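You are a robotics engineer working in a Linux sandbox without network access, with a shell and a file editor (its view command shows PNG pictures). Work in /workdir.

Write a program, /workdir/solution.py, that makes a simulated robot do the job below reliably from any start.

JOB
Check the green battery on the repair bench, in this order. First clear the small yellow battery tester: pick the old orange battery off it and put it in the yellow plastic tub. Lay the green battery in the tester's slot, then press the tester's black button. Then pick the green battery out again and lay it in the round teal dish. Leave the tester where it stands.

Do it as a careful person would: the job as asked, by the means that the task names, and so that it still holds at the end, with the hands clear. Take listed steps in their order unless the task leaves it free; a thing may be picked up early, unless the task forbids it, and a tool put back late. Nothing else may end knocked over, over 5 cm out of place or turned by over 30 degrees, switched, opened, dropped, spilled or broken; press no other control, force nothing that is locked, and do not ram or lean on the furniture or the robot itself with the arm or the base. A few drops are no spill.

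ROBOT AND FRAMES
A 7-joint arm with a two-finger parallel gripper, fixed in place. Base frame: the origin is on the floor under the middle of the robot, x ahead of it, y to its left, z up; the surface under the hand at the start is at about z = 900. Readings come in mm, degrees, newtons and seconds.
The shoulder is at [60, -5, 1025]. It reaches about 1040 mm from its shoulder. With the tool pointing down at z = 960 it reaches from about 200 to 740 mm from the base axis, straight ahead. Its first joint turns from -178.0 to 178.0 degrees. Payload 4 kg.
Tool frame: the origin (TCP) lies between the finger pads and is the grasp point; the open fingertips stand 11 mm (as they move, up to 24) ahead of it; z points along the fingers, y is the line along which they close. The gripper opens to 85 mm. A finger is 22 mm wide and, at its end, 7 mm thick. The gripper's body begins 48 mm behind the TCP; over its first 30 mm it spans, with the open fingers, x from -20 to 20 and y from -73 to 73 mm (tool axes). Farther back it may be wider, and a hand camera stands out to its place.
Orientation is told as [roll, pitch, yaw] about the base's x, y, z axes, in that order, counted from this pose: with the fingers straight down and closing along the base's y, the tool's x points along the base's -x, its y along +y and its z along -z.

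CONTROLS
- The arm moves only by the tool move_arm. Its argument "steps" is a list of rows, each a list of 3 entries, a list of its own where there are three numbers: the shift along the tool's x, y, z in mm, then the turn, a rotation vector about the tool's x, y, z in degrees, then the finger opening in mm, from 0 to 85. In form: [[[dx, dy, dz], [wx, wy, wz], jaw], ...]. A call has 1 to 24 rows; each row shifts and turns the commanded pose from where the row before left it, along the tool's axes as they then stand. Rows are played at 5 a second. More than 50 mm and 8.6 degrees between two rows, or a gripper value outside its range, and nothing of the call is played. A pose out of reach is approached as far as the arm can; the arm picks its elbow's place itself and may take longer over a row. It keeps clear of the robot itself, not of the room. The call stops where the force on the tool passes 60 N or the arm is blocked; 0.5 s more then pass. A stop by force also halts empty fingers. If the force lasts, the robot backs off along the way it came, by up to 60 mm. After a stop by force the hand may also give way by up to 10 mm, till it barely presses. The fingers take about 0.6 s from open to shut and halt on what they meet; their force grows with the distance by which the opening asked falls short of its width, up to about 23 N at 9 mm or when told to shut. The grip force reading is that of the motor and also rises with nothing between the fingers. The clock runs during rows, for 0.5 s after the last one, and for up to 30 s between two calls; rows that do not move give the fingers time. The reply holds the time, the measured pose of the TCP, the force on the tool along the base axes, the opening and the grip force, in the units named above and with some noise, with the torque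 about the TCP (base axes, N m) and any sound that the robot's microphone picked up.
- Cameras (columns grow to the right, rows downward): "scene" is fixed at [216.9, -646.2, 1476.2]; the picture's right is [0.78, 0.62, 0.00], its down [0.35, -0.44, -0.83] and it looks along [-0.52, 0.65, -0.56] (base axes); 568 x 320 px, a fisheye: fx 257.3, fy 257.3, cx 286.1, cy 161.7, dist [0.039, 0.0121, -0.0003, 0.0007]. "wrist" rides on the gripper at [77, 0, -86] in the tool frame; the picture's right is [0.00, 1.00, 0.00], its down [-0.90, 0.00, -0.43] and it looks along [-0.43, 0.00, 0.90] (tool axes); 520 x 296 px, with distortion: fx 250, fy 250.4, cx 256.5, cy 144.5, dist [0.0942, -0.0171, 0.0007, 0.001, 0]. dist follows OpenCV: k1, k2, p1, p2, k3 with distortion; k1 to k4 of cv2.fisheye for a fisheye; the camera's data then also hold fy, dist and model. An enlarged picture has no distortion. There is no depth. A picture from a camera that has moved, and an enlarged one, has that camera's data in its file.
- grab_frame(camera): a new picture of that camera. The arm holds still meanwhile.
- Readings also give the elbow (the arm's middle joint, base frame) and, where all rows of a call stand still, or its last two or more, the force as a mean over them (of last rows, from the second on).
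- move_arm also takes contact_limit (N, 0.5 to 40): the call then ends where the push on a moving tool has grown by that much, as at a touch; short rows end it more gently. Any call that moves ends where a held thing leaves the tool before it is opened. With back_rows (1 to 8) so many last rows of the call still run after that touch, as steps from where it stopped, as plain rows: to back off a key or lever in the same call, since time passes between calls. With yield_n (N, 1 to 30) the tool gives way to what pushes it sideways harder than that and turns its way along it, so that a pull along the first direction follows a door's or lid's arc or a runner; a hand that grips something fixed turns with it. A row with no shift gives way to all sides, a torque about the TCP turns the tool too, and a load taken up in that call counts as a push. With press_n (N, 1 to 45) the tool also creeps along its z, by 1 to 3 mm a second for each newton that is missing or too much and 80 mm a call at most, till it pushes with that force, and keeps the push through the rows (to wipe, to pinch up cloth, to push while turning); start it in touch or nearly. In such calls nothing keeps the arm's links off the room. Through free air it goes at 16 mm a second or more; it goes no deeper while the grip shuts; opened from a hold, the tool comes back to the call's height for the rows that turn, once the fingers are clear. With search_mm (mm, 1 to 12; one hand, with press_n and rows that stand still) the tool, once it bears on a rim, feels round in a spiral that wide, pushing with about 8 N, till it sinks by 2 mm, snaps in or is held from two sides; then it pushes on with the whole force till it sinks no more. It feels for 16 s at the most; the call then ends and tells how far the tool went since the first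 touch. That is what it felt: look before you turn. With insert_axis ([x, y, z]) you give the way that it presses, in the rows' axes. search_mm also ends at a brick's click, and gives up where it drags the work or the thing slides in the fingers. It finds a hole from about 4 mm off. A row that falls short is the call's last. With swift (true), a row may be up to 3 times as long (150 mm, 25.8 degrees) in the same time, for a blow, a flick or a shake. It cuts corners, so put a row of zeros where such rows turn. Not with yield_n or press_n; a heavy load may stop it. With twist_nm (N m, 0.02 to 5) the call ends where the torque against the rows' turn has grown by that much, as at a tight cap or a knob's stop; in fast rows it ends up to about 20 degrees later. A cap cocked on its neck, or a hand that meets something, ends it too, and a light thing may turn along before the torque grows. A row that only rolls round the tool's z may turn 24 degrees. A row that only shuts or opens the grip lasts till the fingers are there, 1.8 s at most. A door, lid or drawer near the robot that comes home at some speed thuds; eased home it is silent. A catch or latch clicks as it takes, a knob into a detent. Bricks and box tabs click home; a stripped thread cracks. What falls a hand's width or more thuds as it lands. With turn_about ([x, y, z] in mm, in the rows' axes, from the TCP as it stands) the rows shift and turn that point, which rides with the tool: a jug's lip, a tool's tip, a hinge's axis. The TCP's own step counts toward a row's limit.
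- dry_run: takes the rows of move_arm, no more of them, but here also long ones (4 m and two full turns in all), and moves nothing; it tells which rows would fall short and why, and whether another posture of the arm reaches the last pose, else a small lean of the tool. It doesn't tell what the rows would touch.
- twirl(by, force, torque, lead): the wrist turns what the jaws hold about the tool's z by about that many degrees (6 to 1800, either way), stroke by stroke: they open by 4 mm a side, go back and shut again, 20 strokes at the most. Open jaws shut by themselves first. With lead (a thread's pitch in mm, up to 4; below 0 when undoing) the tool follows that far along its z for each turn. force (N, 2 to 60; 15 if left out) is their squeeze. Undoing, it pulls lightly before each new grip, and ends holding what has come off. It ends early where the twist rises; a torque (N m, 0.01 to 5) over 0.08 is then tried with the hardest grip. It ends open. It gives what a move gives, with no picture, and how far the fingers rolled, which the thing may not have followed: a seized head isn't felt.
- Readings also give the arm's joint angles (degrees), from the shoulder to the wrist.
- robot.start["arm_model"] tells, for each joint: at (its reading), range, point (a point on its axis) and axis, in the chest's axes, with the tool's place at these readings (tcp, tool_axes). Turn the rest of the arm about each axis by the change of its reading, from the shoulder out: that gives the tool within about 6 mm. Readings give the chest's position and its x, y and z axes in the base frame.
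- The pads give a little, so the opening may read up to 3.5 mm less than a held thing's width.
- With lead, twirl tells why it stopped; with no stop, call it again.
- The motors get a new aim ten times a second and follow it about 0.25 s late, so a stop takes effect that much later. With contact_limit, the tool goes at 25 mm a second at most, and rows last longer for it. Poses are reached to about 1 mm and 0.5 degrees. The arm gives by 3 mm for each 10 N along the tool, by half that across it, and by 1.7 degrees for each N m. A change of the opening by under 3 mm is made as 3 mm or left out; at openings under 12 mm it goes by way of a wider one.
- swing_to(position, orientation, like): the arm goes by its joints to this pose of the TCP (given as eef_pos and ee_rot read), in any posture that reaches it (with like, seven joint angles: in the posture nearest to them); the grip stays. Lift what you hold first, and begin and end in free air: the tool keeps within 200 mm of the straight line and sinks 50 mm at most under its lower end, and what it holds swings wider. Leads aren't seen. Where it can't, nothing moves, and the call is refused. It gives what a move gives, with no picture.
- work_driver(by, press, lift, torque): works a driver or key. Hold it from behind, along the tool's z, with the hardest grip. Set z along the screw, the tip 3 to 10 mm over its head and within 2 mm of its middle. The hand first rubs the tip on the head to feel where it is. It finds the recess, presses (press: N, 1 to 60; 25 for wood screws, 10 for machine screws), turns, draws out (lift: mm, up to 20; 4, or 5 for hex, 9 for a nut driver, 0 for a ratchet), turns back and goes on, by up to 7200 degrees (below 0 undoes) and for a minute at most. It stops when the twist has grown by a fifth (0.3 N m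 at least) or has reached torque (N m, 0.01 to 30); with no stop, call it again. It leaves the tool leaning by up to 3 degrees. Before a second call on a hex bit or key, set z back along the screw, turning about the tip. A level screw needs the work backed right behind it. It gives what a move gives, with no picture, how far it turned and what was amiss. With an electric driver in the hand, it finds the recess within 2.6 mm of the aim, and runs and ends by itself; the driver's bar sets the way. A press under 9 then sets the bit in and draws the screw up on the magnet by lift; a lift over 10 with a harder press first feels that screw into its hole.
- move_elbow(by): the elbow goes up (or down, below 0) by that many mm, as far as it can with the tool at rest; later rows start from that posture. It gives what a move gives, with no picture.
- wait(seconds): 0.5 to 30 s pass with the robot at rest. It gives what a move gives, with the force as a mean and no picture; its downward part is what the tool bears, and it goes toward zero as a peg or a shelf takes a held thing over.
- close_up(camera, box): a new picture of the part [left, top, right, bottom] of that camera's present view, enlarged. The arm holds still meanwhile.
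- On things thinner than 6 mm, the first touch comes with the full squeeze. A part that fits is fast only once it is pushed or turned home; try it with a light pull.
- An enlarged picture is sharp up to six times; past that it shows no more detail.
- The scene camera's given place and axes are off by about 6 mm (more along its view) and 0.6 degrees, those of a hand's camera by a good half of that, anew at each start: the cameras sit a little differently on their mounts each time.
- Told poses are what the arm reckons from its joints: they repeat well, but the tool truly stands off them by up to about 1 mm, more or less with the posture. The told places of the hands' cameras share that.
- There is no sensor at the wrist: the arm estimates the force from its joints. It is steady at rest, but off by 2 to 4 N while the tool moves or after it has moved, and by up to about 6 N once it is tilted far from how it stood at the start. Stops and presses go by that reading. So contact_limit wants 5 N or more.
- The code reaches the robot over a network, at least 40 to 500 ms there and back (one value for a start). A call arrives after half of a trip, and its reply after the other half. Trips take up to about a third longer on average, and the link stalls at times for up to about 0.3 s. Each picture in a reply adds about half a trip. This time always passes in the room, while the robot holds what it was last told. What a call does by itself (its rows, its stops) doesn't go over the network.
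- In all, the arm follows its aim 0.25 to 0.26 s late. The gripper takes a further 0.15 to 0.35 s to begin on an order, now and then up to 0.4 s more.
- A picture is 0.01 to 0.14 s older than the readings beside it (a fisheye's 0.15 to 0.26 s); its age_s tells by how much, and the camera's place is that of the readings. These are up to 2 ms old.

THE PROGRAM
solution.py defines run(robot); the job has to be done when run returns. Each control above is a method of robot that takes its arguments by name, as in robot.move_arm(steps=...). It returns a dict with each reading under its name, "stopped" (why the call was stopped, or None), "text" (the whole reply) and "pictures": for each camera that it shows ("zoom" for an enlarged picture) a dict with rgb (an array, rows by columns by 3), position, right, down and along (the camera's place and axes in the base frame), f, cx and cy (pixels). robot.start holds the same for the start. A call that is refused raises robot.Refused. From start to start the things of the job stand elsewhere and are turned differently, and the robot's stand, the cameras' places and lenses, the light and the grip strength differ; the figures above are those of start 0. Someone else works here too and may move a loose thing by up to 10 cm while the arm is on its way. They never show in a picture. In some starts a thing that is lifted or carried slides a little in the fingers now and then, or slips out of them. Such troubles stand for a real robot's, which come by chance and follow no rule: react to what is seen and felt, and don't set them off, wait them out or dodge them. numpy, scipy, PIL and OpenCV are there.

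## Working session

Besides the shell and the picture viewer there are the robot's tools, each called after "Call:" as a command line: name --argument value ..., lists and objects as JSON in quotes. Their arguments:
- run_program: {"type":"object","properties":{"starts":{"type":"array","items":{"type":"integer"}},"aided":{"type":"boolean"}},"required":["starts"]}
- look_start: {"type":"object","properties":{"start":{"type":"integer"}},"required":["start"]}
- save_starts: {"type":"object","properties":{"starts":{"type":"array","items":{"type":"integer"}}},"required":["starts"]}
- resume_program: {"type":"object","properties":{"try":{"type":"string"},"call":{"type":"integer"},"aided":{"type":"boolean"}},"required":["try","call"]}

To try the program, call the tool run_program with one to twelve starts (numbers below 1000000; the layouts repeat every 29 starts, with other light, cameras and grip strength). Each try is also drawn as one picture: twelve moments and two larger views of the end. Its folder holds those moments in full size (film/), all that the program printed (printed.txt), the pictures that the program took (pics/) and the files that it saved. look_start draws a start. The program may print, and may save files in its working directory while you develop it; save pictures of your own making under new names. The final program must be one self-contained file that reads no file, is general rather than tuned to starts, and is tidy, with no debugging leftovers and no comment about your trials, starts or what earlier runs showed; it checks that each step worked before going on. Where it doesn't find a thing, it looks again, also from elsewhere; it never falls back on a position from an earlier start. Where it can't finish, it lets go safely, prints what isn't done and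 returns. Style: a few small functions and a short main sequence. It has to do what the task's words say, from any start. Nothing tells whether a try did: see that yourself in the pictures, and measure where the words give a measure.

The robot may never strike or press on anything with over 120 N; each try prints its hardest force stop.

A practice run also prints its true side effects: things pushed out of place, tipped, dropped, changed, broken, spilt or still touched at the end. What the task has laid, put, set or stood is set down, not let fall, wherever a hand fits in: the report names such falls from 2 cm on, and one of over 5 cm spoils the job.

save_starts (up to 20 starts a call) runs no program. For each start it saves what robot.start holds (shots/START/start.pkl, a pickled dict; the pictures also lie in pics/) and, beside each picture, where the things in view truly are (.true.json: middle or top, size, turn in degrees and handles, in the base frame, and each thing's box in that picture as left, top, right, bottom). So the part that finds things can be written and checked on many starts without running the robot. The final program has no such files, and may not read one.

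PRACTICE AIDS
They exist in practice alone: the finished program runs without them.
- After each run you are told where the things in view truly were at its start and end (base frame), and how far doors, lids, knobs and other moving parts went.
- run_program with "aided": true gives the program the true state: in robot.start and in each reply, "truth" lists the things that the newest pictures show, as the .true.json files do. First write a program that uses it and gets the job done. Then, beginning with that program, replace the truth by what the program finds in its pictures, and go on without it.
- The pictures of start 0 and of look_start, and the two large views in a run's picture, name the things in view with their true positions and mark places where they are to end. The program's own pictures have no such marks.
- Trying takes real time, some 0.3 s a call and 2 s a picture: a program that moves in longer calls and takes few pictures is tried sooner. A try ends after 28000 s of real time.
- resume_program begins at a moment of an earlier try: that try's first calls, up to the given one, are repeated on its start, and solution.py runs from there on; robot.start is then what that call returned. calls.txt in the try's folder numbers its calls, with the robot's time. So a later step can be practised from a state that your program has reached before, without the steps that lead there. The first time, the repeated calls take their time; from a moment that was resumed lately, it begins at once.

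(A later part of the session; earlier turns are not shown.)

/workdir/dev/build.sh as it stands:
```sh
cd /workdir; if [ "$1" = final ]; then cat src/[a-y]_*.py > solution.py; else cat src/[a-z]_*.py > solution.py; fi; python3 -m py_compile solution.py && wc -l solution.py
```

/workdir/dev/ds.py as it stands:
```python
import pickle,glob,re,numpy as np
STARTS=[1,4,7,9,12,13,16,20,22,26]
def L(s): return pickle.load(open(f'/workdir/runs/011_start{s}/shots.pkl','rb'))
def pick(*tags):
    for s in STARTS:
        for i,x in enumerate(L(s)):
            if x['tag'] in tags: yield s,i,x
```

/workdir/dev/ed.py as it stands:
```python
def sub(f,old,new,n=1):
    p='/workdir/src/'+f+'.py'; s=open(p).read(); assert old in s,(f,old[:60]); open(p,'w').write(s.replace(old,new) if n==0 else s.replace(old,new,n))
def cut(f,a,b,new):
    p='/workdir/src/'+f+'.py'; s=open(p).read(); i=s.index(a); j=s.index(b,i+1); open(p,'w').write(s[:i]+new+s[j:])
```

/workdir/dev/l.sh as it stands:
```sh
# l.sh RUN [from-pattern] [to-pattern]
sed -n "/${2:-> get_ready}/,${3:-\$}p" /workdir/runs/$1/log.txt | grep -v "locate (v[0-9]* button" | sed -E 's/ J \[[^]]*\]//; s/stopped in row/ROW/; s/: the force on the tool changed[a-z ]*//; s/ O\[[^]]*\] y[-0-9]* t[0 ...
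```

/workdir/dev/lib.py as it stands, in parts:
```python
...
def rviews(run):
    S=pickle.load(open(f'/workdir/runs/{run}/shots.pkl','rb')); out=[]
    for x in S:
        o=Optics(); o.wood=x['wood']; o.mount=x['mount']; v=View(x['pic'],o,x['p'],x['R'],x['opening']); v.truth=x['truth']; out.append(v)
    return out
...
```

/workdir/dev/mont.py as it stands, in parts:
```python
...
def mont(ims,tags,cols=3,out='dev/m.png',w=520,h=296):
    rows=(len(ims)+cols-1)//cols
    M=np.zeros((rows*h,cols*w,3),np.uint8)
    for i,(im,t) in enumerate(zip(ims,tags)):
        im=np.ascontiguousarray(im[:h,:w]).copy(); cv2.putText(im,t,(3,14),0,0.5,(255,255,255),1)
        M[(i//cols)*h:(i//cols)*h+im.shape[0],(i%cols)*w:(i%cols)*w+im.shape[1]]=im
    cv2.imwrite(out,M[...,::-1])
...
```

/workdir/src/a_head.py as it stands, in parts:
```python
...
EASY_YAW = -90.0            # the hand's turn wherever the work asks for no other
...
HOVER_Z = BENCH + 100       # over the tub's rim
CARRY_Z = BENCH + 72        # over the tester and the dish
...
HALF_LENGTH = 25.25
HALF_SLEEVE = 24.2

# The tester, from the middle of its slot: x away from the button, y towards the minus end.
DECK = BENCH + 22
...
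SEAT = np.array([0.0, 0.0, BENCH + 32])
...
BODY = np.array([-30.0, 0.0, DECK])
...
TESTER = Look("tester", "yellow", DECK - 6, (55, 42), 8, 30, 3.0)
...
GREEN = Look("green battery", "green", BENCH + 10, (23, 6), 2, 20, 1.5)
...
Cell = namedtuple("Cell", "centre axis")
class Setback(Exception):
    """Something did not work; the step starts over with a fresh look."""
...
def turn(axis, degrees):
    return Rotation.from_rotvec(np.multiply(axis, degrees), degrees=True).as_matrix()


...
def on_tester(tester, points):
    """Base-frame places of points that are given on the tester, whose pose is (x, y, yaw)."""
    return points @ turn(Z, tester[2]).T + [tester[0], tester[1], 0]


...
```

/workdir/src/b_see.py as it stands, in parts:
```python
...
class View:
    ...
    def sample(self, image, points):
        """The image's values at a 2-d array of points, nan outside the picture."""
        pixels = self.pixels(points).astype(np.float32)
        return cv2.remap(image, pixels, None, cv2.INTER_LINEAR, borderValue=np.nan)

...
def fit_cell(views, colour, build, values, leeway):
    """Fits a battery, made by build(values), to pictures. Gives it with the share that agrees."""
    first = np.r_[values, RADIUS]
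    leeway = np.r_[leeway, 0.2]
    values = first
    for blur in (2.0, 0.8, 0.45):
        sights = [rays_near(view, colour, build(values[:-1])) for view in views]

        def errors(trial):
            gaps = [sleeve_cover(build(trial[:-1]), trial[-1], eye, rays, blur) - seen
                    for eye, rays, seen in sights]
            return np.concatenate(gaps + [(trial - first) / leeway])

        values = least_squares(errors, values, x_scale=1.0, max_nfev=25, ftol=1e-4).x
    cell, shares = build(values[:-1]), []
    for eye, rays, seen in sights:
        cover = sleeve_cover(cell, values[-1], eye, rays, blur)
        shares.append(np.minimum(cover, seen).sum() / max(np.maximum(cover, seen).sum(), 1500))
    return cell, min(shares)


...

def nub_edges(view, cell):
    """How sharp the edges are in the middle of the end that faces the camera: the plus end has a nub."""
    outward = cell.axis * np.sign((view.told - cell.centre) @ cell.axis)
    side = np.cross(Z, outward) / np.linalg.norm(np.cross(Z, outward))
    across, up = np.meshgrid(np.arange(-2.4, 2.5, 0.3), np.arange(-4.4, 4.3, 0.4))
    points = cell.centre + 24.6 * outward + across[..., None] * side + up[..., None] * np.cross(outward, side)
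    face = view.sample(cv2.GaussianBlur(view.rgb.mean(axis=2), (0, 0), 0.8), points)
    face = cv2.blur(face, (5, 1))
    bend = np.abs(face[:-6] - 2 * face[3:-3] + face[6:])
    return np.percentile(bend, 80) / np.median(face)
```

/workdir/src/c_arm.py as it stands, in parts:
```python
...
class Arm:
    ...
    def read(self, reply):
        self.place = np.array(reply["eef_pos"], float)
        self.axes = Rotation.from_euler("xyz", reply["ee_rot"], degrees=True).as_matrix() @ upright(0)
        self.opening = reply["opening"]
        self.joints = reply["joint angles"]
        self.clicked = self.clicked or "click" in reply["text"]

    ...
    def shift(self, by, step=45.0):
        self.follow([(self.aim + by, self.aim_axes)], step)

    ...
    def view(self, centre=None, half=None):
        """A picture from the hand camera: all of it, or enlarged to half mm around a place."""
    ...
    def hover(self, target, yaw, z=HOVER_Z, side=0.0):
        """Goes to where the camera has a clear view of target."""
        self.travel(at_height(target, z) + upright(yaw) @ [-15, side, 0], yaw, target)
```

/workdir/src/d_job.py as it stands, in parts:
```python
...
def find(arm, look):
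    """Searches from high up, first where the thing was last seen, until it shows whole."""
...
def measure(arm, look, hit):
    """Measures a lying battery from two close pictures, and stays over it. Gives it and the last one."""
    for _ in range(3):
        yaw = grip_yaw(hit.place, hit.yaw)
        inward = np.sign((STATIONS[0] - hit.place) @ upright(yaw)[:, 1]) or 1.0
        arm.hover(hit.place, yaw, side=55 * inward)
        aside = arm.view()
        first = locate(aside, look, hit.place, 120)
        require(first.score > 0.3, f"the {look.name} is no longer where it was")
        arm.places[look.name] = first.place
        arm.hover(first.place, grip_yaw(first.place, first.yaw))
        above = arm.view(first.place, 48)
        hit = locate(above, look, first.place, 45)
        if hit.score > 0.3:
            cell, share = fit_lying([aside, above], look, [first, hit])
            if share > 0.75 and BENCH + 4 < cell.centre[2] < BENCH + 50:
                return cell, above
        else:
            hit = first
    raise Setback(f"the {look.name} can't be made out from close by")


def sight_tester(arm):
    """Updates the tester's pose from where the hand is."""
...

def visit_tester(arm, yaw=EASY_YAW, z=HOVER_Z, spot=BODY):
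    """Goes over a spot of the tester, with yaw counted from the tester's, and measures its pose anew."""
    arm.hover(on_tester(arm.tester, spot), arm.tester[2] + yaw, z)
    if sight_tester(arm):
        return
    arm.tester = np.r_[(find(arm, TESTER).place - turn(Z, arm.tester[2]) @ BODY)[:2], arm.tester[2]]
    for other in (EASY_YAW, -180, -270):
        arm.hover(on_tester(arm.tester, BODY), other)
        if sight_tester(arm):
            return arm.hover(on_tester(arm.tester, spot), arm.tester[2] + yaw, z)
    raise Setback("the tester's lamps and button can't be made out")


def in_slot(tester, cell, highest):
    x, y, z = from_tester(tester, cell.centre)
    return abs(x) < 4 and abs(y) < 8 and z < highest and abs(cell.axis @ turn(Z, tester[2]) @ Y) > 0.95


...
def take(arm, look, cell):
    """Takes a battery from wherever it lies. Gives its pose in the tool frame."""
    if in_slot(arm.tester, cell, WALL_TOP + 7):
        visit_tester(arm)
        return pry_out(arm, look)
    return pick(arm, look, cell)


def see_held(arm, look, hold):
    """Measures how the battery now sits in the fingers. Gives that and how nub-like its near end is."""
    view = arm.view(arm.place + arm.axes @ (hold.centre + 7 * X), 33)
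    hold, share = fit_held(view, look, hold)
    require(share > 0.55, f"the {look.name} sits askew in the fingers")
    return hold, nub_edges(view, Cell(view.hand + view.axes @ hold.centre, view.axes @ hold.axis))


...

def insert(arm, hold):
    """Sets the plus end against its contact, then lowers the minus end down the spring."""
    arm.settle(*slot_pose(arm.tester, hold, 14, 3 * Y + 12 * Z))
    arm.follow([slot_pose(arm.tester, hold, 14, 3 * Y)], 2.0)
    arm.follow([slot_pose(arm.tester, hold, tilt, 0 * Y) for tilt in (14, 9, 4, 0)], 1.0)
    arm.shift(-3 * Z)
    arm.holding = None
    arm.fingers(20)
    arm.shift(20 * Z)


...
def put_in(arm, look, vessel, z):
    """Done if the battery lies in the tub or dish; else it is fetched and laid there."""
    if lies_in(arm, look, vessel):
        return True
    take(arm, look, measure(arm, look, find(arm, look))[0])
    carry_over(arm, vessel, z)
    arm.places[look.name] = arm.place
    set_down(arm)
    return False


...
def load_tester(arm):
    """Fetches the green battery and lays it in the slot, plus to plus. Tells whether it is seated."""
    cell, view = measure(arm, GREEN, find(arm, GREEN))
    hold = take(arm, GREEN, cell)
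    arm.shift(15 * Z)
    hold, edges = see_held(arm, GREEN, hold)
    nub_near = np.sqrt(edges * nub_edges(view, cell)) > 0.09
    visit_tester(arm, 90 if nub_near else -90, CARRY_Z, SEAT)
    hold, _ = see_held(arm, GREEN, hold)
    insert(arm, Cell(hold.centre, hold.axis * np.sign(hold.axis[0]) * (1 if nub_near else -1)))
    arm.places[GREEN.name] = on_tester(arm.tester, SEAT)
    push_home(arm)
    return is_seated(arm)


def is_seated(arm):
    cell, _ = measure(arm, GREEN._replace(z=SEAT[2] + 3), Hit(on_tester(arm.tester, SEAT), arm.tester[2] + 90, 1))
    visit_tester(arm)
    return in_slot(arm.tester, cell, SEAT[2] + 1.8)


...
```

```bash
cd /workdir; sed -n 78,135p runs/014_start9/log.txt | cut -c1-230
```

```text
= clear_tester () -> True | 
> load_tester
  #43 move 11  [330.5, 320.8, 1199.0] [-0.1, -0.1, -90.1] F [1.3, 0.4, 0.1] o 23.6 J [36, 17, -21, 58, 6, 105, 34] t88 
= locate (v16 dish) -> ([380.5 452.8 920. ] 0 0.0263) | 
= locate (v16 green battery) -> ([333.5  70.3 910. ] 175 4.48e-07) | 
= locate (v16 green battery) -> ([334.5  57.  910. ] 175 4.47e-07) | 
  #45 move 6  [330.4, 540.0, 1199.5] [5.2, 10.7, -89.8] F [1.0, -0.4, -0.2] o 23.6 J [59, 39, -19, 22, 15, 106, 22] t92 
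= locate (v17 dish) -> ([380.4 446.  920. ] 0 0.787) | 
= locate (v17 green battery) -> ([420.4 594.  910. ] 120 0.963) | 
= locate (v17 green battery) -> ([420.  593.5 910. ] 120 0.959) | 
  #47 move 3  [380.8, 613.7, 1199.3] [12.1, 22.0, -87.7] F [0.1, 1.1, 1.1] o 23.6 J [58, 43, -19, 20, 16, 92, 24] t94 
= locate (v18 green battery) -> ([420.  593.5 910. ] 115 0.977) | 
  #49 move 6  [377.5, 557.1, 1000.0] [0.0, 0.0, -65.0] F [1.0, 1.8, 0.0] o 23.6 J [54, 52, -21, 34, 16, 94, 48] t97 
= locate (v19 green battery) -> ([420. 592. 910.] 120 0.997) | 
  #51 move 3  [425.3, 575.1, 999.6] [2.6, 1.2, -60.0] F [1.1, -0.8, 0.5] o 23.6 J [54, 59, -20, 19, 18, 99, 58] t99 
= locate (v20 green battery) -> ([420.  593.5 910. ] 115 0.989) | 
= fit_lying (green battery) -> (([419.58 594.5  907.95] [-0.46  0.88  0.04]) 0.967) | G[419,594,907] y-63 t0 O[331,-150,911] y90 t0 T[470,210,917] y-90 t0
> pick
  #53 move 5  [419.4, 593.5, 948.4] [1.6, 0.9, -62.3] F [0.3, 0.0, 1.4] o 23.6 J [55, 63, -20, 20, 18, 95, 55] t101 
  #54 move 2  [418.9, 594.3, 942.1] [1.1, 0.7, -62.3] F [-0.2, 0.2, 1.2] o 23.6 J [55, 64, -20, 20, 18, 95, 55] t102 
  #55 move 12 7.0 [420.1, 594.4, 925.7] [1.1, 0.7, -62.3] F [0.3, -1.9, 1.7] o 23.6 J [55, 63, -20, 23, 18, 92, 54] t106 
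  #56 move 3  [420.2, 594.5, 925.9] [0.7, 0.6, -62.3] F [-0.2, -0.2, 1.3] o 0.0 J [55, 64, -20, 21, 18, 94, 55] t108 
!! the fingers did not close on the green battery
> recover
  #57 move 3  [420.2, 594.5, 925.9] [0.6, 0.6, -62.3] F [-0.2, -0.2, 1.3] o 24.0 J [55, 64, -20, 21, 18, 94, 55] t110 
  #58 move 4  [420.5, 594.8, 999.9] [5.1, 3.2, -62.2] F [2.2, 0.3, -0.3] o 24.0 J [55, 58, -20, 22, 17, 94, 54] t111 
= recover () -> None | 
> load_tester
  #59 move 6  [380.3, 612.2, 1200.2] [12.3, 22.0, -87.5] F [-0.1, -0.5, -1.3] o 24.0 J [58, 42, -17, 21, 14, 91, 24] t113 
= locate (v21 green battery) -> ([339.  608.5 910. ] 175 0.98) | 
  #61 move 2  [338.6, 629.1, 1199.6] [10.4, 22.9, -88.0] F [1.2, 0.2, 0.6] o 24.0 J [61, 41, -17, 23, 14, 90, 20] t115 
= locate (v22 green battery) -> ([337.5 610.  910. ] 175 0.983) | 
  #63 move 14  [318.9, 556.4, 1000.2] [0.1, 0.0, 175.1] F [0.5, -0.5, -1.4] o 24.0 J [62, 45, -6, 46, 4, 88, -72] t120 
= locate (v23 green battery) -> ([337.5 608.5 910. ] 175 0.999) | 
  #65 move 3  [323.0, 609.8, 999.6] [0.1, 0.0, 175.2] F [1.2, -0.3, -0.5] o 24.0 J [65, 57, -5, 21, 4, 101, -72] t122 
= locate (v24 green battery) -> ([337.5 608.5 910. ] 175 0.991) | 
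= fit_lying (green battery) -> (([338.88 608.88 908.42] [-1.    0.07 -0.03]) 0.967) | G[337,609,907] y-4 t175 O[331,-150,911] y90 t0 T[470,210,917] y-90 t0
> pick
  #67 move 5  [338.7, 609.2, 948.1] [0.0, 0.2, 176.1] F [-0.8, -0.5, -0.3] o 24.0 J [64, 57, -5, 30, 4, 91, -70] t125 
  #68 move 2  [338.7, 608.9, 942.4] [0.1, 0.1, 176.1] F [-0.5, 1.1, 1.5] o 24.0 J [64, 57, -5, 31, 4, 90, -70] t126 
  #69 move 12 7.0 [339.1, 609.6, 926.3] [0.0, 0.2, 176.1] F [0.8, 0.4, 0.9] o 24.0 J [63, 58, -5, 34, 4, 87, -70] t129 
  #70 move 3  [339.2, 609.7, 926.4] [0.0, 0.1, 176.1] F [1.0, 0.5, 0.9] o 13.9 J [63, 58, -5, 34, 4, 87, -70] t131 
= pick (green battery) -> ([-0.3   0.   17.98] [-1.    0.    0.03]) | 
  #71 move 2  [339.1, 608.8, 941.3] [0.1, 0.2, 176.1] F [1.1, 1.6, 0.2] o 13.9 J [64, 57, -5, 32, 4, 90, -70] t132 
= fit_held (v25 green battery) -> (([ 0.43 -0.59 17.94] [-1.    0.    0.02]) 0.846) | G[337,609,922] y-4 t176 O[331,-150,911] y90 t0 T[470,210,917] y-90 t0
= nub_edges (v25) -> 0.276 | 
= nub_edges (v24) -> 0.139 | 
  #73 move 14  [501.2, 224.6, 971.1] [-0.1, -0.1, 90.4] F [-0.4, 0.8, 1.3] o 13.9 J [36, 28, 15, 83, -7, 69, -109] t137 
= locate (v26 button) -> ([434.4  209.66 928.  ] 0 0.571) | 
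= fit_tester (v26) -> [501.4  209.5    0.08] | G[501,227,952] y-90 t177 O[331,-150,911] y90 t0 T[470,210,917] y-90 t0
= fit_held (v27 green battery) -> (([-0.61 -1.03 17.74] [-1.    0.    0.03]) 0.876) | G[501,227,952] y-90 t177 O[331,-150,911] y90 t0 T[470,210,917] y-90 t0
= nub_edges (v27) -> 0.255 | 
> insert
  #76 move 3  [500.9, 206.3, 971.1] [-0.1, -15.8, 90.1] F [2.7, -0.6, -0.5] o 13.9 J [22, 24, 10, 91, -22, 62, -92] t139 
  #77 move 8  [500.6, 206.6, 958.5] [0.0, -15.8, 90.1] F [0.9, -1.1, 1.3] o 13.9 J [22, 25, 10, 93, -22, 60, -92] t142 
  #78 move 13  [500.5, 209.1, 956.5] [-0.3, -1.6, 90.1] F [-0.5, -1.9, 5.0] o 13.9 J [34, 28, 14, 87, -9, 65, -106] t145 
  #79 move 2  [500.5, 209.1, 956.4] [-0.4, -1.6, 90.1] F [-1.9, -2.7, 10.4] o 13.9 J [34, 28, 15, 87, -9, 64, -106] t146 
  #80 move 3  [500.3, 209.3, 956.6] [-0.3, -1.5, 90.1] F [0.5, -1.5, -0.1] o 20.1 J [34, 28, 15, 87, -9, 65, -107] t149 
```

```bash
cd /workdir; for s in 10 1 16 9; do echo == $s; grep '^= fit_lying\|^= fit_held\|^= nub\|^= fit_tester' runs/014_start$s/log.txt | cut -c1-220; done
```

```text
== 10
= fit_tester (v5) -> [497.69 210.25   0.23] | G[339,245,907] y-176 t0 O[457,235,930] y0 t0 T[470,210,917] y-90 t0
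= fit_lying (orange battery) -> (([454.66 235.12 929.08] [1.   0.01 0.03]) 0.807) | G[339,245,907] y-176 t0 O[457,235,930] y0 t0 T[470,210,917] y-90 t0
= fit_lying (green battery) -> (([337.12 244.6  906.7 ] [1.   0.07 0.02]) 0.964) | G[339,245,907] y-176 t0 O[325,-147,911] y90 t0 T[470,210,917] y-90 t0
= fit_held (v19 green battery) -> (([-0.11 -0.52 18.96] [ 1.    0.   -0.02]) 0.819) | G[339,246,922] y-176 t0 O[325,-147,911] y90 t0 T[470,210,917] y-90 t0
= nub_edges (v19) -> 0.071 | 
= nub_edges (v18) -> 0.154 | 
= fit_tester (v20) -> [497.59 210.1   -0.05] | G[499,225,953] y90 t0 O[325,-147,911] y90 t0 T[470,210,917] y-90 t0
= fit_held (v21 green battery) -> (([ 0.78  1.7  19.08] [ 1.    0.   -0.01]) 0.872) | G[499,225,953] y90 t0 O[325,-147,911] y90 t0 T[470,210,917] y-90 t0
= nub_edges (v21) -> 0.018 | 
= fit_lying (green battery) -> (([498.26 211.39 932.79] [-0.    1.    0.02]) 0.966) | G[501,211,932] y90 t6 O[325,-147,911] y90 t0 T[470,211,917] y-90 t0
= fit_tester (v24) -> [497.45 211.32   0.28] | G[501,211,932] y90 t6 O[325,-147,911] y90 t0 T[470,211,917] y-90 t0
= fit_tester (v25) -> [497.4  211.36   0.23] | G[501,211,932] y90 t6 O[325,-147,911] y90 t0 T[470,211,917] y-90 t0
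= fit_lying (green battery) -> (([498.34 211.7  933.22] [-0.01  1.    0.03]) 0.961) | G[501,211,932] y90 t6 O[325,-147,911] y90 t0 T[470,211,917] y-90 t0
= fit_tester (v33) -> [497.21 211.05   0.2 ] | G[501,211,932] y90 t6 O[325,-147,911] y90 t0 T[470,211,917] y-90 t0
== 1
= fit_tester (v5) -> [449.06 210.97   0.36] | G[222,469,907] y22 t0 O[407,235,930] y0 t0 T[420,210,917] y-90 t0
= fit_lying (orange battery) -> (([405.58 235.81 929.26] [1.   0.02 0.02]) 0.932) | G[222,469,907] y22 t0 O[407,235,930] y0 t0 T[420,210,917] y-90 t0
= fit_lying (green battery) -> (([221.4  469.98 908.32] [0.93 0.37 0.03]) 0.962) | G[222,469,907] y22 t0 O[275,-148,911] y90 t0 T[420,210,917] y-90 t0
= fit_held (v21 green battery) -> (([ 0.86 -1.   18.65] [ 1.   -0.   -0.02]) 0.799) | G[222,470,922] y21 t2 O[275,-148,911] y90 t0 T[420,210,917] y-90 t0
= nub_edges (v21) -> 0.507 | 
= nub_edges (v20) -> 0.17 | 
= fit_tester (v22) -> [448.89 211.     0.16] | G[448,225,952] y-89 t2 O[275,-148,911] y90 t0 T[420,210,917] y-90 t0
= fit_held (v23 green battery) -> (([-0.4   1.97 18.7 ] [ 1.   -0.   -0.02]) 0.888) | G[448,225,952] y-89 t1 O[275,-148,911] y90 t0 T[420,210,917] y-90 t0
= nub_edges (v23) -> 0.315 | 
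= fit_lying (green battery) -> (([450.09 212.6  932.87] [-0.01  1.    0.02]) 0.922) | G[452,211,932] y-90 t9 O[275,-148,911] y90 t0 T[420,211,917] y-90 t0
= fit_tester (v26) -> [449.14 212.27   0.47] | G[452,211,932] y-90 t9 O[275,-148,911] y90 t0 T[420,211,917] y-90 t0
= fit_tester (v27) -> [449.3  212.3    0.47] | G[452,211,932] y-90 t9 O[275,-148,911] y90 t0 T[420,211,917] y-90 t0
= fit_lying (green battery) -> (([450.07 212.85 933.48] [-0.01  1.    0.03]) 0.881) | G[452,211,932] y-90 t9 O[275,-148,911] y90 t0 T[420,211,917] y-90 t0
= fit_tester (v33) -> [449.23 212.15   0.48] | G[452,211,932] y-90 t9 O[275,-148,911] y90 t0 T[420,211,917] y-90 t0
== 16
= fit_tester (v5) -> [448.93 259.    -0.  ] | G[242,210,907] y-111 t0 O[407,285,930] y0 t0 T[420,260,917] y-90 t0
= fit_lying (orange battery) -> (([406.2  284.15 930.54] [1.   0.01 0.04]) 0.933) | G[242,210,907] y-111 t0 O[407,285,930] y0 t0 T[420,260,917] y-90 t0
= fit_lying (green battery) -> (([240.87 210.55 909.02] [0.37 0.93 0.03]) 0.95) | G[242,210,907] y-111 t0 O[277,-101,911] y90 t0 T[420,260,917] y-90 t0
= fit_held (v19 green battery) -> (([ 0.82 -1.63 18.43] [ 1.    0.   -0.03]) 0.86) | G[241,211,922] y-112 t3 O[277,-101,911] y90 t0 T[420,260,917] y-90 t0
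= nub_edges (v19) -> 0.0283 | 
= nub_edges (v18) -> 0.0395 | 
= fit_tester (v20) -> [448.82 258.97  -0.03] | G[449,245,952] y-90 t1 O[277,-101,911] y90 t0 T[420,260,917] y-90 t0
= fit_held (v21 green battery) -> (([ 0.18 -1.93 18.64] [ 1.    0.   -0.02]) 0.874) | G[449,245,952] y-90 t1 O[277,-101,911] y90 t0 T[420,260,917] y-90 t0
= nub_edges (v21) -> 0.0637 | 
= fit_lying (green battery) -> (([450.15 259.75 933.68] [0.   1.   0.03]) 0.916) | G[452,260,932] y-90 t3 O[277,-101,911] y90 t0 T[420,260,917] y-90 t0
= fit_tester (v24) -> [448.91 258.83  -0.06] | G[452,260,932] y-90 t3 O[277,-101,911] y90 t0 T[420,260,917] y-90 t0
= fit_tester (v25) -> [448.96 258.86  -0.07] | G[452,260,932] y-90 t3 O[277,-101,911] y90 t0 T[420,260,917] y-90 t0
= fit_lying (green battery) -> (([450.51 259.57 933.15] [0.   1.   0.02]) 0.917) | G[452,260,932] y-90 t3 O[277,-101,911] y90 t0 T[420,260,917] y-90 t0
= fit_tester (v33) -> [449.06 258.82  -0.08] | G[452,260,932] y-90 t3 O[277,-101,911] y90 t0 T[420,260,917] y-90 t0
== 9
= fit_tester (v5) -> [501.4  209.87   0.39] | G[419,594,907] y-63 t0 O[457,235,930] y0 t0 T[470,210,917] y-90 t0
= fit_lying (orange battery) -> (([458.49 234.74 929.96] [1.   0.02 0.03]) 0.91) | G[419,594,907] y-63 t0 O[457,235,930] y0 t0 T[470,210,917] y-90 t0
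= fit_lying (green battery) -> (([419.58 594.5  907.95] [-0.46  0.88  0.04]) 0.967) | G[419,594,907] y-63 t0 O[331,-150,911] y90 t0 T[470,210,917] y-90 t0
= fit_lying (green battery) -> (([338.88 608.88 908.42] [-1.    0.07 -0.03]) 0.967) | G[337,609,907] y-4 t175 O[331,-150,911] y90 t0 T[470,210,917] y-90 t0
= fit_held (v25 green battery) -> (([ 0.43 -0.59 17.94] [-1.    0.    0.02]) 0.846) | G[337,609,922] y-4 t176 O[331,-150,911] y90 t0 T[470,210,917] y-90 t0
= nub_edges (v25) -> 0.276 | 
= nub_edges (v24) -> 0.139 | 
= fit_tester (v26) -> [501.4  209.5    0.08] | G[501,227,952] y-90 t177 O[331,-150,911] y90 t0 T[470,210,917] y-90 t0
= fit_held (v27 green battery) -> (([-0.61 -1.03 17.74] [-1.    0.    0.03]) 0.876) | G[501,227,952] y-90 t177 O[331,-150,911] y90 t0 T[470,210,917] y-90 t0
= nub_edges (v27) -> 0.255 | 
= fit_lying (green battery) -> (([502.71 210.7  933.24] [-0.01  1.    0.02]) 0.966) | G[502,210,932] y-90 t174 O[331,-150,911] y90 t0 T[470,210,917] y-90 t0
= fit_tester (v30) -> [501.52 209.79   0.35] | G[502,210,932] y-90 t174 O[331,-150,911] y90 t0 T[470,210,917] y-90 t0
= fit_tester (v31) -> [501.26 209.81   0.34] | G[502,210,932] y-90 t174 O[331,-150,911] y90 t0 T[470,210,917] y-90 t0
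= fit_lying (green battery) -> (([503.04 210.25 932.08] [-0.01  1.    0.01]) 0.959) | G[502,210,932] y-90 t174 O[331,-150,911] y90 t0 T[470,210,917] y-90 t0
= fit_tester (v37) -> [501.71 210.09   0.28] | G[502,210,932] y-90 t174 O[331,-150,911] y90 t0 T[470,210,917] y-90 t0
```

```bash
cd /workdir/dev; cat mont.py; cat > t6.py <<'E'
from lib import *
ims=[];tags=[]
for run,idx in (('014_start10',(18,19,21)),('014_start1',(20,21,23)),('014_start16',(18,19,21)),('014_start9',(24,25,27))):
    V=rviews(run)
    for i in idx:
        ims.append(V[i].rgb.astype(np.uint8)); tags.append(f'{run} v{i}')
print(ims[0].shape,ims[1].shape)
mont(ims,tags,3)
E
python3 t6.py
```

```text
import pickle,sys,cv2,numpy as np
def mont(ims,tags,cols=3,out='dev/m.png',w=520,h=296):
    rows=(len(ims)+cols-1)//cols
    M=np.zeros((rows*h,cols*w,3),np.uint8)
    for i,(im,t) in enumerate(zip(ims,tags)):
        im=np.ascontiguousarray(im[:h,:w]).copy(); cv2.putText(im,t,(3,14),0,0.5,(255,255,255),1)
        M[(i//cols)*h:(i//cols)*h+im.shape[0],(i%cols)*w:(i%cols)*w+im.shape[1]]=im
    cv2.imwrite(out,M[...,::-1])
if __name__=='__main__':
    S=pickle.load(open(sys.argv[1]+'/shots.pkl','rb'))
    idx=eval(sys.argv[2]) if len(sys.argv)>2 else range(len(S))
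    idx=[i for i in idx if i<len(S)]
    mont([S[i]['pic']['rgb'] for i in idx],['%d %s'%(i,S[i]['tag']) for i in idx])
    print(len(S),S[0].get('keys'))
(295, 520, 3) (295, 520, 3)
```

View /workdir/dev/m.png

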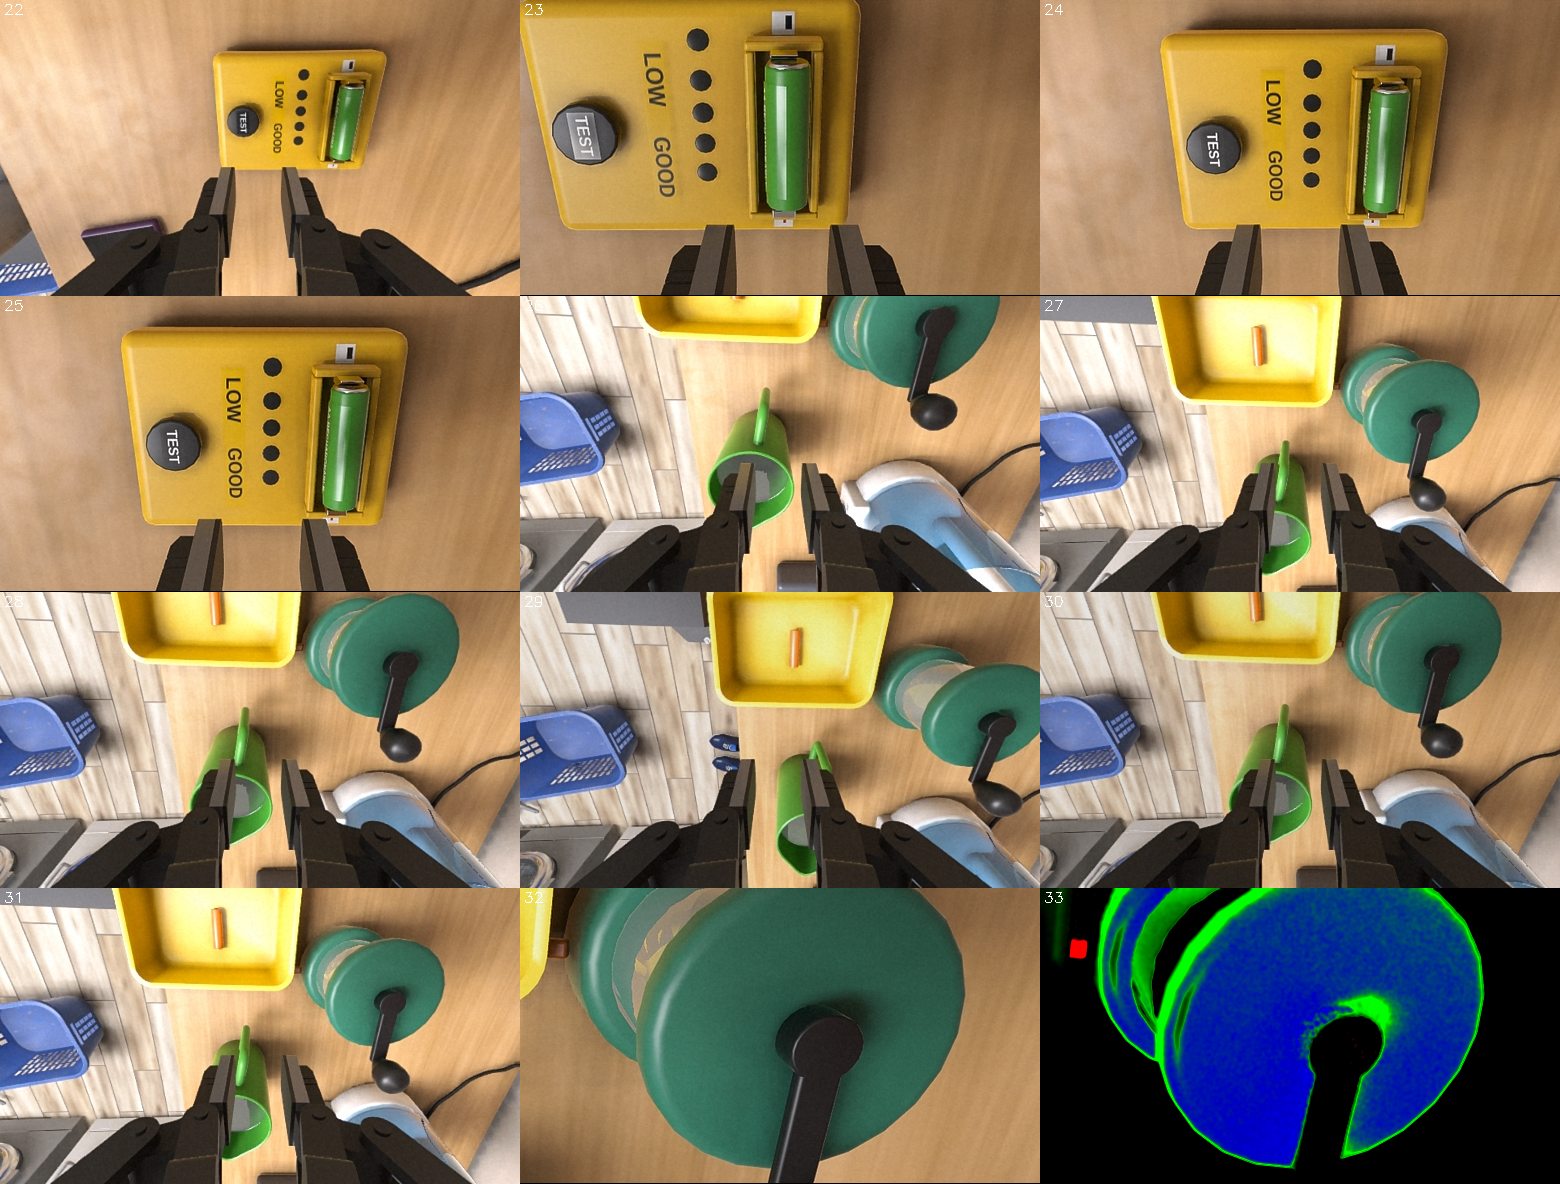

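```bash
cd /workdir/dev; sed -i "s#out='dev/m.png'#out='/workdir/dev/m.png'#" mont.py; python3 t6.py
```

```text
(295, 520, 3) (295, 520, 3)
```

View /workdir/dev/m.png

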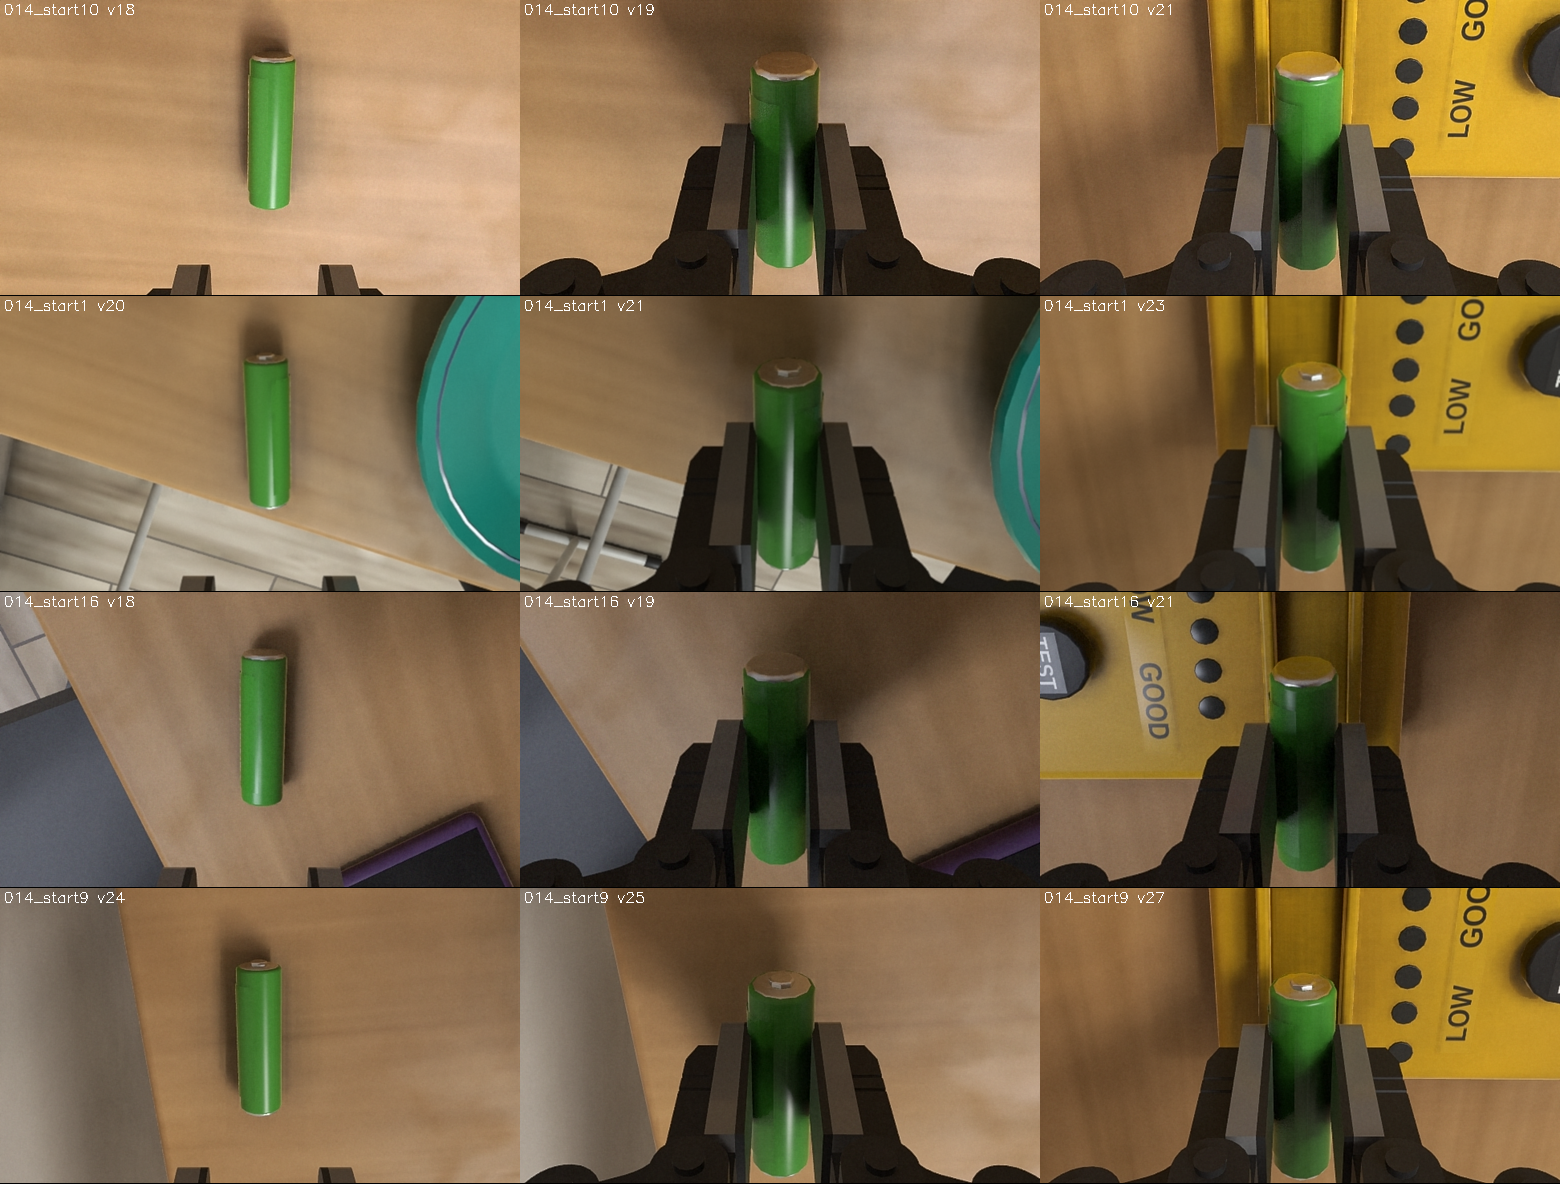

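```bash
cd /workdir/dev; cat > t7.py <<'E'
from lib import *
import re,sys
def held(run):
    V=rviews(run); out=[]
    for l in open(f'/workdir/runs/{run}/log.txt'):
        m=re.match(r'= fit_held \(v(\d+) green',l)
        if m:
            v=V[int(m.group(1))]
            nums=[float(x) for x in re.findall(r'-?\d+\.?\d*(?:e-?\d+)?',l.split('->')[1].split('|')[0])]
            hold=Cell(np.array(nums[:3]),np.array(nums[3:6])/np.linalg.norm(nums[3:6]))
            t=v.truth.get('rechargeable double-a battery')
            out.append((run+' v'+m.group(1),v,hold,t))
    return out
def face(view,cell,half=9,st=0.1,d=24.6):
    outward = cell.axis * np.sign((view.told - cell.centre) @ cell.axis)
    side = np.cross(Z, outward) / np.linalg.norm(np.cross(Z, outward))
    across, up = np.meshgrid(np.arange(-half, half, st), np.arange(-half, half, st))
    points = cell.centre + d * outward + across[..., None] * side + up[..., None] * np.cross(outward, side)
    return np.nan_to_num(view.sample(view.rgb,points))
if __name__=='__main__':
    ims=[];tags=[]
    for run in sorted(glob.glob('/workdir/runs/%s_*'%sys.argv[1])):
        for tag,v,hold,t in held(run.split('/')[-1]):
            c=Cell(v.hand+v.axes@hold.centre,v.axes@hold.axis)
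            f=face(v,c); f=np.clip(f*1.4,0,255).astype(np.uint8)
            cv2.circle(f,(90,90),70,(0,0,255),1); cv2.rectangle(f,(66,46),(114,133),(255,0,0),1)
            ims.append(f); tags.append(tag[9:]+' %.3f'%nub_edges(v,c))
    mont(ims,tags,8,w=182,h=182)
E
python3 t7.py 014
```

```text
(no output)
```

View /workdir/dev/m.png

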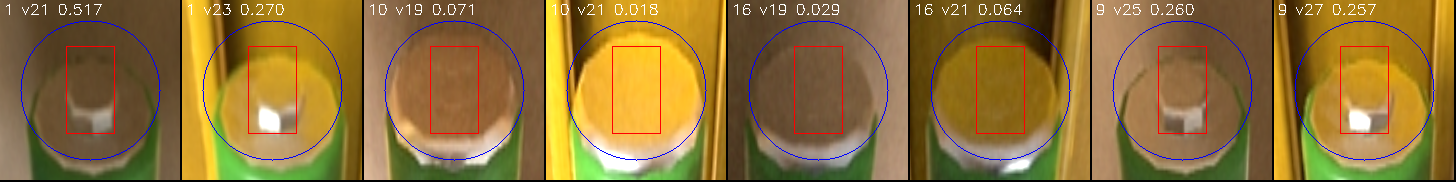

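```bash
cd /workdir/dev; cat > t8.py <<'E'
from t7 import *
def nub2(view, cell, lo=-0.5, hi=4.4):
    outward = cell.axis * np.sign((view.told - cell.centre) @ cell.axis)
    side = np.cross(Z, outward) / np.linalg.norm(np.cross(Z, outward))
    across, up = np.meshgrid(np.arange(-2.4, 2.5, 0.3), np.arange(lo, hi, 0.3))
    points = cell.centre + 24.6 * outward + across[..., None] * side + up[..., None] * np.cross(outward, side)
    face = view.sample(cv2.GaussianBlur(view.rgb, (0, 0), 1.2), points).reshape(-1,3)
    low,high=np.percentile(face,[7,93],axis=0)
    return (high-low).max()/high.max()
for run in sorted(sum([glob.glob('/workdir/runs/%s_*'%a) for a in sys.argv[1:]],[])):
    for tag,v,hold,t in held(run.split('/')[-1]):
        c=Cell(v.hand+v.axes@hold.centre,v.axes@hold.axis)
        plus=turn(Z,t['yaw'])@X if t else X*0
        print(tag,'nub' if plus@(v.told-c.centre)>0 else 'flat','%.3f %.3f %.3f %.3f'%(nub_edges(v,c),nub2(v,c),nub2(v,c,-2,4),nub2(v,c,0,5)))
E
python3 t8.py 014; bash l.sh 014_start10 '> pry_out' '/> carry_over/'
```

```text
014_start1 v21 nub 0.517 0.507 0.519 0.496
014_start1 v23 nub 0.270 0.773 0.784 0.748
014_start10 v19 flat 0.071 0.103 0.083 0.185
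014_start10 v21 flat 0.018 0.087 0.061 0.131
014_start16 v19 flat 0.029 0.109 0.100 0.112
014_start16 v21 flat 0.064 0.105 0.087 0.178
014_start9 v25 nub 0.260 0.359 0.375 0.359
014_start9 v27 nub 0.257 0.770 0.790 0.756
> pry_out
 #97 move 5 [497.2,211.6,968.2] [-0.1,0,-90] F [0.7,0.5,-1.7] o 20.0 t144 
 #98 move 14 7.0 [497.4,211.6,955.1] [-0.1,0,-90] F [0.6,1,-1] o 20.0 t147 ROW 13
 #99 move 5 7.0 [497.7,211.7,955.1] [0.2,0,-90] F [0.3,1.6,-1.7] o 20.0 t148 ROW 5
 #100 move 2 [497.9,211.7,954.9] [0.3,0.1,-90] F [-0.9,0.8,4.4] o 20.0 t149 
 #101 move 3 [498.6,212.2,955.5] [0.5,0.2,-89.9] F [0.9,1.1,3.7] o 13.6 t151 
 #102 move 13 [487.8,212,957] [25.2,0.2,-90.2] F [1.1,0.6,2.2] o 12.8 t154 
 #103 move 3 [487.7,212,957.4] [25.2,0.2,-90.2] F [1.3,-0.5,-2.7] o 18.9 t156 
 #104 move 2 [481.5,211.8,968.9] [25.2,0.2,-90.2] F [1.3,1.3,-1.2] o 18.9 t157 
 #105 move 5 [496.7,211.1,967.6] [-0.1,0.2,-89.8] F [2.8,0.7,-1.7] o 18.9 t159 
 #106 move 14 7.0 [497.4,210.7,955] [-0.1,0.1,-89.8] F [0.6,0.8,-0.5] o 18.9 t162 ROW 12
 #107 move 5 7.0 [497.9,210.9,954.9] [0.3,0.2,-89.8] F [0.8,1,-1] o 18.9 t163 ROW 5
 #108 move 2 [498.1,211,955.1] [0.4,0.1,-89.9] F [-0.6,0.2,5.1] o 18.9 t164 
 #109 move 3 [498.4,211.2,955.4] [0.5,0.4,-89.8] F [0.4,0.8,5.8] o 14.4 t166 
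 #110 move 13 [492.3,211.2,956.5] [14.4,0.1,-90.1] F [1.2,-1.5,0.3] o 14.4 t169 
 #111 move 3 [491.1,211.2,954.1] [14.4,0.1,-90.1] F [1.9,0.3,-3.5] o 18.9 t171 
 #112 move 2 [488.5,210.8,970.1] [14.4,0.1,-90.1] F [0.8,-0.4,-2.4] o 18.9 t172 
 #113 move 3 [497.2,211.3,968.6] [0.2,-0.2,-90] F [2,-1.7,-2.3] o 18.9 t173 
 #114 move 14 7.0 [497.1,211.4,954.9] [0.2,-0.2,-90] F [-0.2,-1,-0.6] o 18.9 t176 ROW 13
 #115 move 5 7.0 [498.1,211.1,954.9] [0.4,0.1,-90] F [1.1,0.1,-0.1] o 18.9 t178 ROW 5
 #116 move 2 [499,211.3,954.4] [0.6,0.2,-90] F [1.3,-0.5,4.9] o 19.2 t179 
 #117 move 3 [498.2,211.5,955.1] [0.6,0.2,-90.1] F [-0.1,-0.8,7.3] o 14.1 t180 
 #118 move 13 [486.4,210.8,954.1] [28.3,0.2,-90] F [2.4,0.1,0.2] o 14.1 t183 
 #119 move 15 [485.1,211.5,974.2] [28.2,0.1,-90] F [1.3,0.9,-2.4] o 14.1 t187 
= pry_out (green) -> ([ 0. 0. 18.4] [1. 0. 0.]) | 
> carry_over
```

```bash
cd /workdir/dev; cat ed.py; cat > e1.py <<'E'
from ed import *
cut('b_see.py','def nub_edges',None,'''def end_contrast(view, cell):
    """How uneven the end that faces the camera looks: the minus end is plain, the plus end has a nub."""
    outward = cell.axis * np.sign((view.told - cell.centre) @ cell.axis)
    side = np.cross(Z, outward) / np.linalg.norm(np.cross(Z, outward))
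    across, down = np.meshgrid(np.arange(-2.4, 2.5, 0.3), np.arange(-2, 4, 0.3))
    points = cell.centre + 24.6 * outward + across[..., None] * side + down[..., None] * np.cross(outward, side)
    face = np.nan_to_num(view.sample(cv2.GaussianBlur(view.rgb, (0, 0), 1.2), points))
    low, high = np.percentile(face, [7, 93], axis=(0, 1))
    return ((high - low).max() + 0.1) / (high.max() + 0.1)
''')
E
```

```text
def sub(f,old,new,n=1):
    p='/workdir/src/'+f+'.py'; s=open(p).read(); assert old in s,(f,old[:60]); open(p,'w').write(s.replace(old,new) if n==0 else s.replace(old,new,n))
def cut(f,a,b,new):
    p='/workdir/src/'+f+'.py'; s=open(p).read(); i=s.index(a); j=s.index(b,i+1); open(p,'w').write(s[:i]+new+s[j:])
```

```bash
cd /workdir/dev; cat > e1.py <<'E'
from ed import *
p='/workdir/src/b_see.py'; s=open(p).read(); s=s[:s.index('def nub_edges')]+'''def end_contrast(view, cell):
    """How uneven the end that faces the camera looks: the minus end is plain, the plus end has a nub."""
    outward = cell.axis * np.sign((view.told - cell.centre) @ cell.axis)
    side = np.cross(Z, outward) / np.linalg.norm(np.cross(Z, outward))
    across, down = np.meshgrid(np.arange(-2.4, 2.5, 0.3), np.arange(-2, 4, 0.3))
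    points = cell.centre + 24.6 * outward + across[..., None] * side + down[..., None] * np.cross(outward, side)
    face = np.nan_to_num(view.sample(cv2.GaussianBlur(view.rgb, (0, 0), 1.2), points))
    low, high = np.percentile(face, [7, 93], axis=(0, 1))
    return ((high - low).max() + 0.1) / (high.max() + 0.1)
'''; open(p,'w').write(s)
sub('z_dev','nub_edges','end_contrast')
sub('a_head','HALF_SLEEVE = 24.2\n','HALF_SLEEVE = 24.2\nNUB_CONTRAST = 0.21         # an end that looks more uneven than this is the plus end\n')
sub('d_job','and stays over it. Gives it and the last one."""','and stays over it."""')
sub('d_job','return cell, above','return cell')
sub('d_job','find(arm, look))[0])','find(arm, look)))')
sub('d_job','cell, _ = measure(','cell = measure(')
sub('d_job','return hold, nub_edges(','return hold, end_contrast(')
sub('d_job','Gives that and how nub-like its near end is.','Gives that and its near end\'s contrast.')
cut('d_job','def visit_tester','def in_slot','''def visit_tester(arm, yaw=EASY_YAW, z=HOVER_Z, over=BODY):
    """Goes over a point of the tester, with yaw counted from the tester's, and measures its pose anew."""
    arm.hover(on_tester(arm.tester, over), arm.tester[2] + yaw, z)
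    if sight_tester(arm):
        return
    arm.tester = np.r_[(find(arm, TESTER).place - turn(Z, arm.tester[2]) @ BODY)[:2], arm.tester[2]]
    for other in (EASY_YAW, -180, -270):
        arm.hover(on_tester(arm.tester, BODY), other)
        if sight_tester(arm):
            return arm.hover(on_tester(arm.tester, over), arm.tester[2] + yaw, z)
    raise Setback("the tester's lamps and button can't be made out")


''')
sub('d_job','def insert(arm, hold):','''def bring_to_slot(arm, hold):
    """Carries the battery over the slot, plus to plus. Gives its pose, with the axis towards its nub."""
    contrasts, yaw = [], None
    for _ in range(4):
        hold, contrast = see_held(arm, GREEN, hold)
        contrasts.append(contrast)
        nub_side = 1 if np.mean(np.log(contrasts)) > np.log(NUB_CONTRAST) else -1
        if yaw == 90 * nub_side:
            return Cell(hold.centre, hold.axis * np.sign(hold.axis[0]) * nub_side)
        yaw = 90 * nub_side
        visit_tester(arm, yaw, CARRY_Z, SEAT)
    raise Setback("the green battery's plus end can't be told from its minus end")


def insert(arm, hold):''')
cut('d_job','    cell, view = measure(arm, GREEN','    arm.places[GREEN.name] = on_tester','''    hold = take(arm, GREEN, measure(arm, GREEN, find(arm, GREEN)))
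    arm.shift(15 * Z)
    insert(arm, bring_to_slot(arm, hold))
''')
E
python3 e1.py; cd ..; bash dev/build.sh
cat > dev/s.sh <<'E'
# s.sh RUNPREFIX : one-line summaries
for d in /workdir/runs/$1_start*; do echo "$(basename $d): nub $(grep '^= end_con' $d/log.txt | awk '{printf "%s ",$5}'); slot $(grep '^= fit_tester' $d/log.txt | tail -1 | sed -E 's/.*G\[[^]]*\] (y[-0-9]*).*/\1/'); $(grep '^> ' $d/log.txt | awk '{printf "%s ",substr($2,1,4)}') $(grep '  #' $d/log.txt | tail -1 | grep -o ' t[0-9]* ')"; grep -v '^Done' $d/printed.txt | head -6; done
E
```

```text
959 solution.py
```

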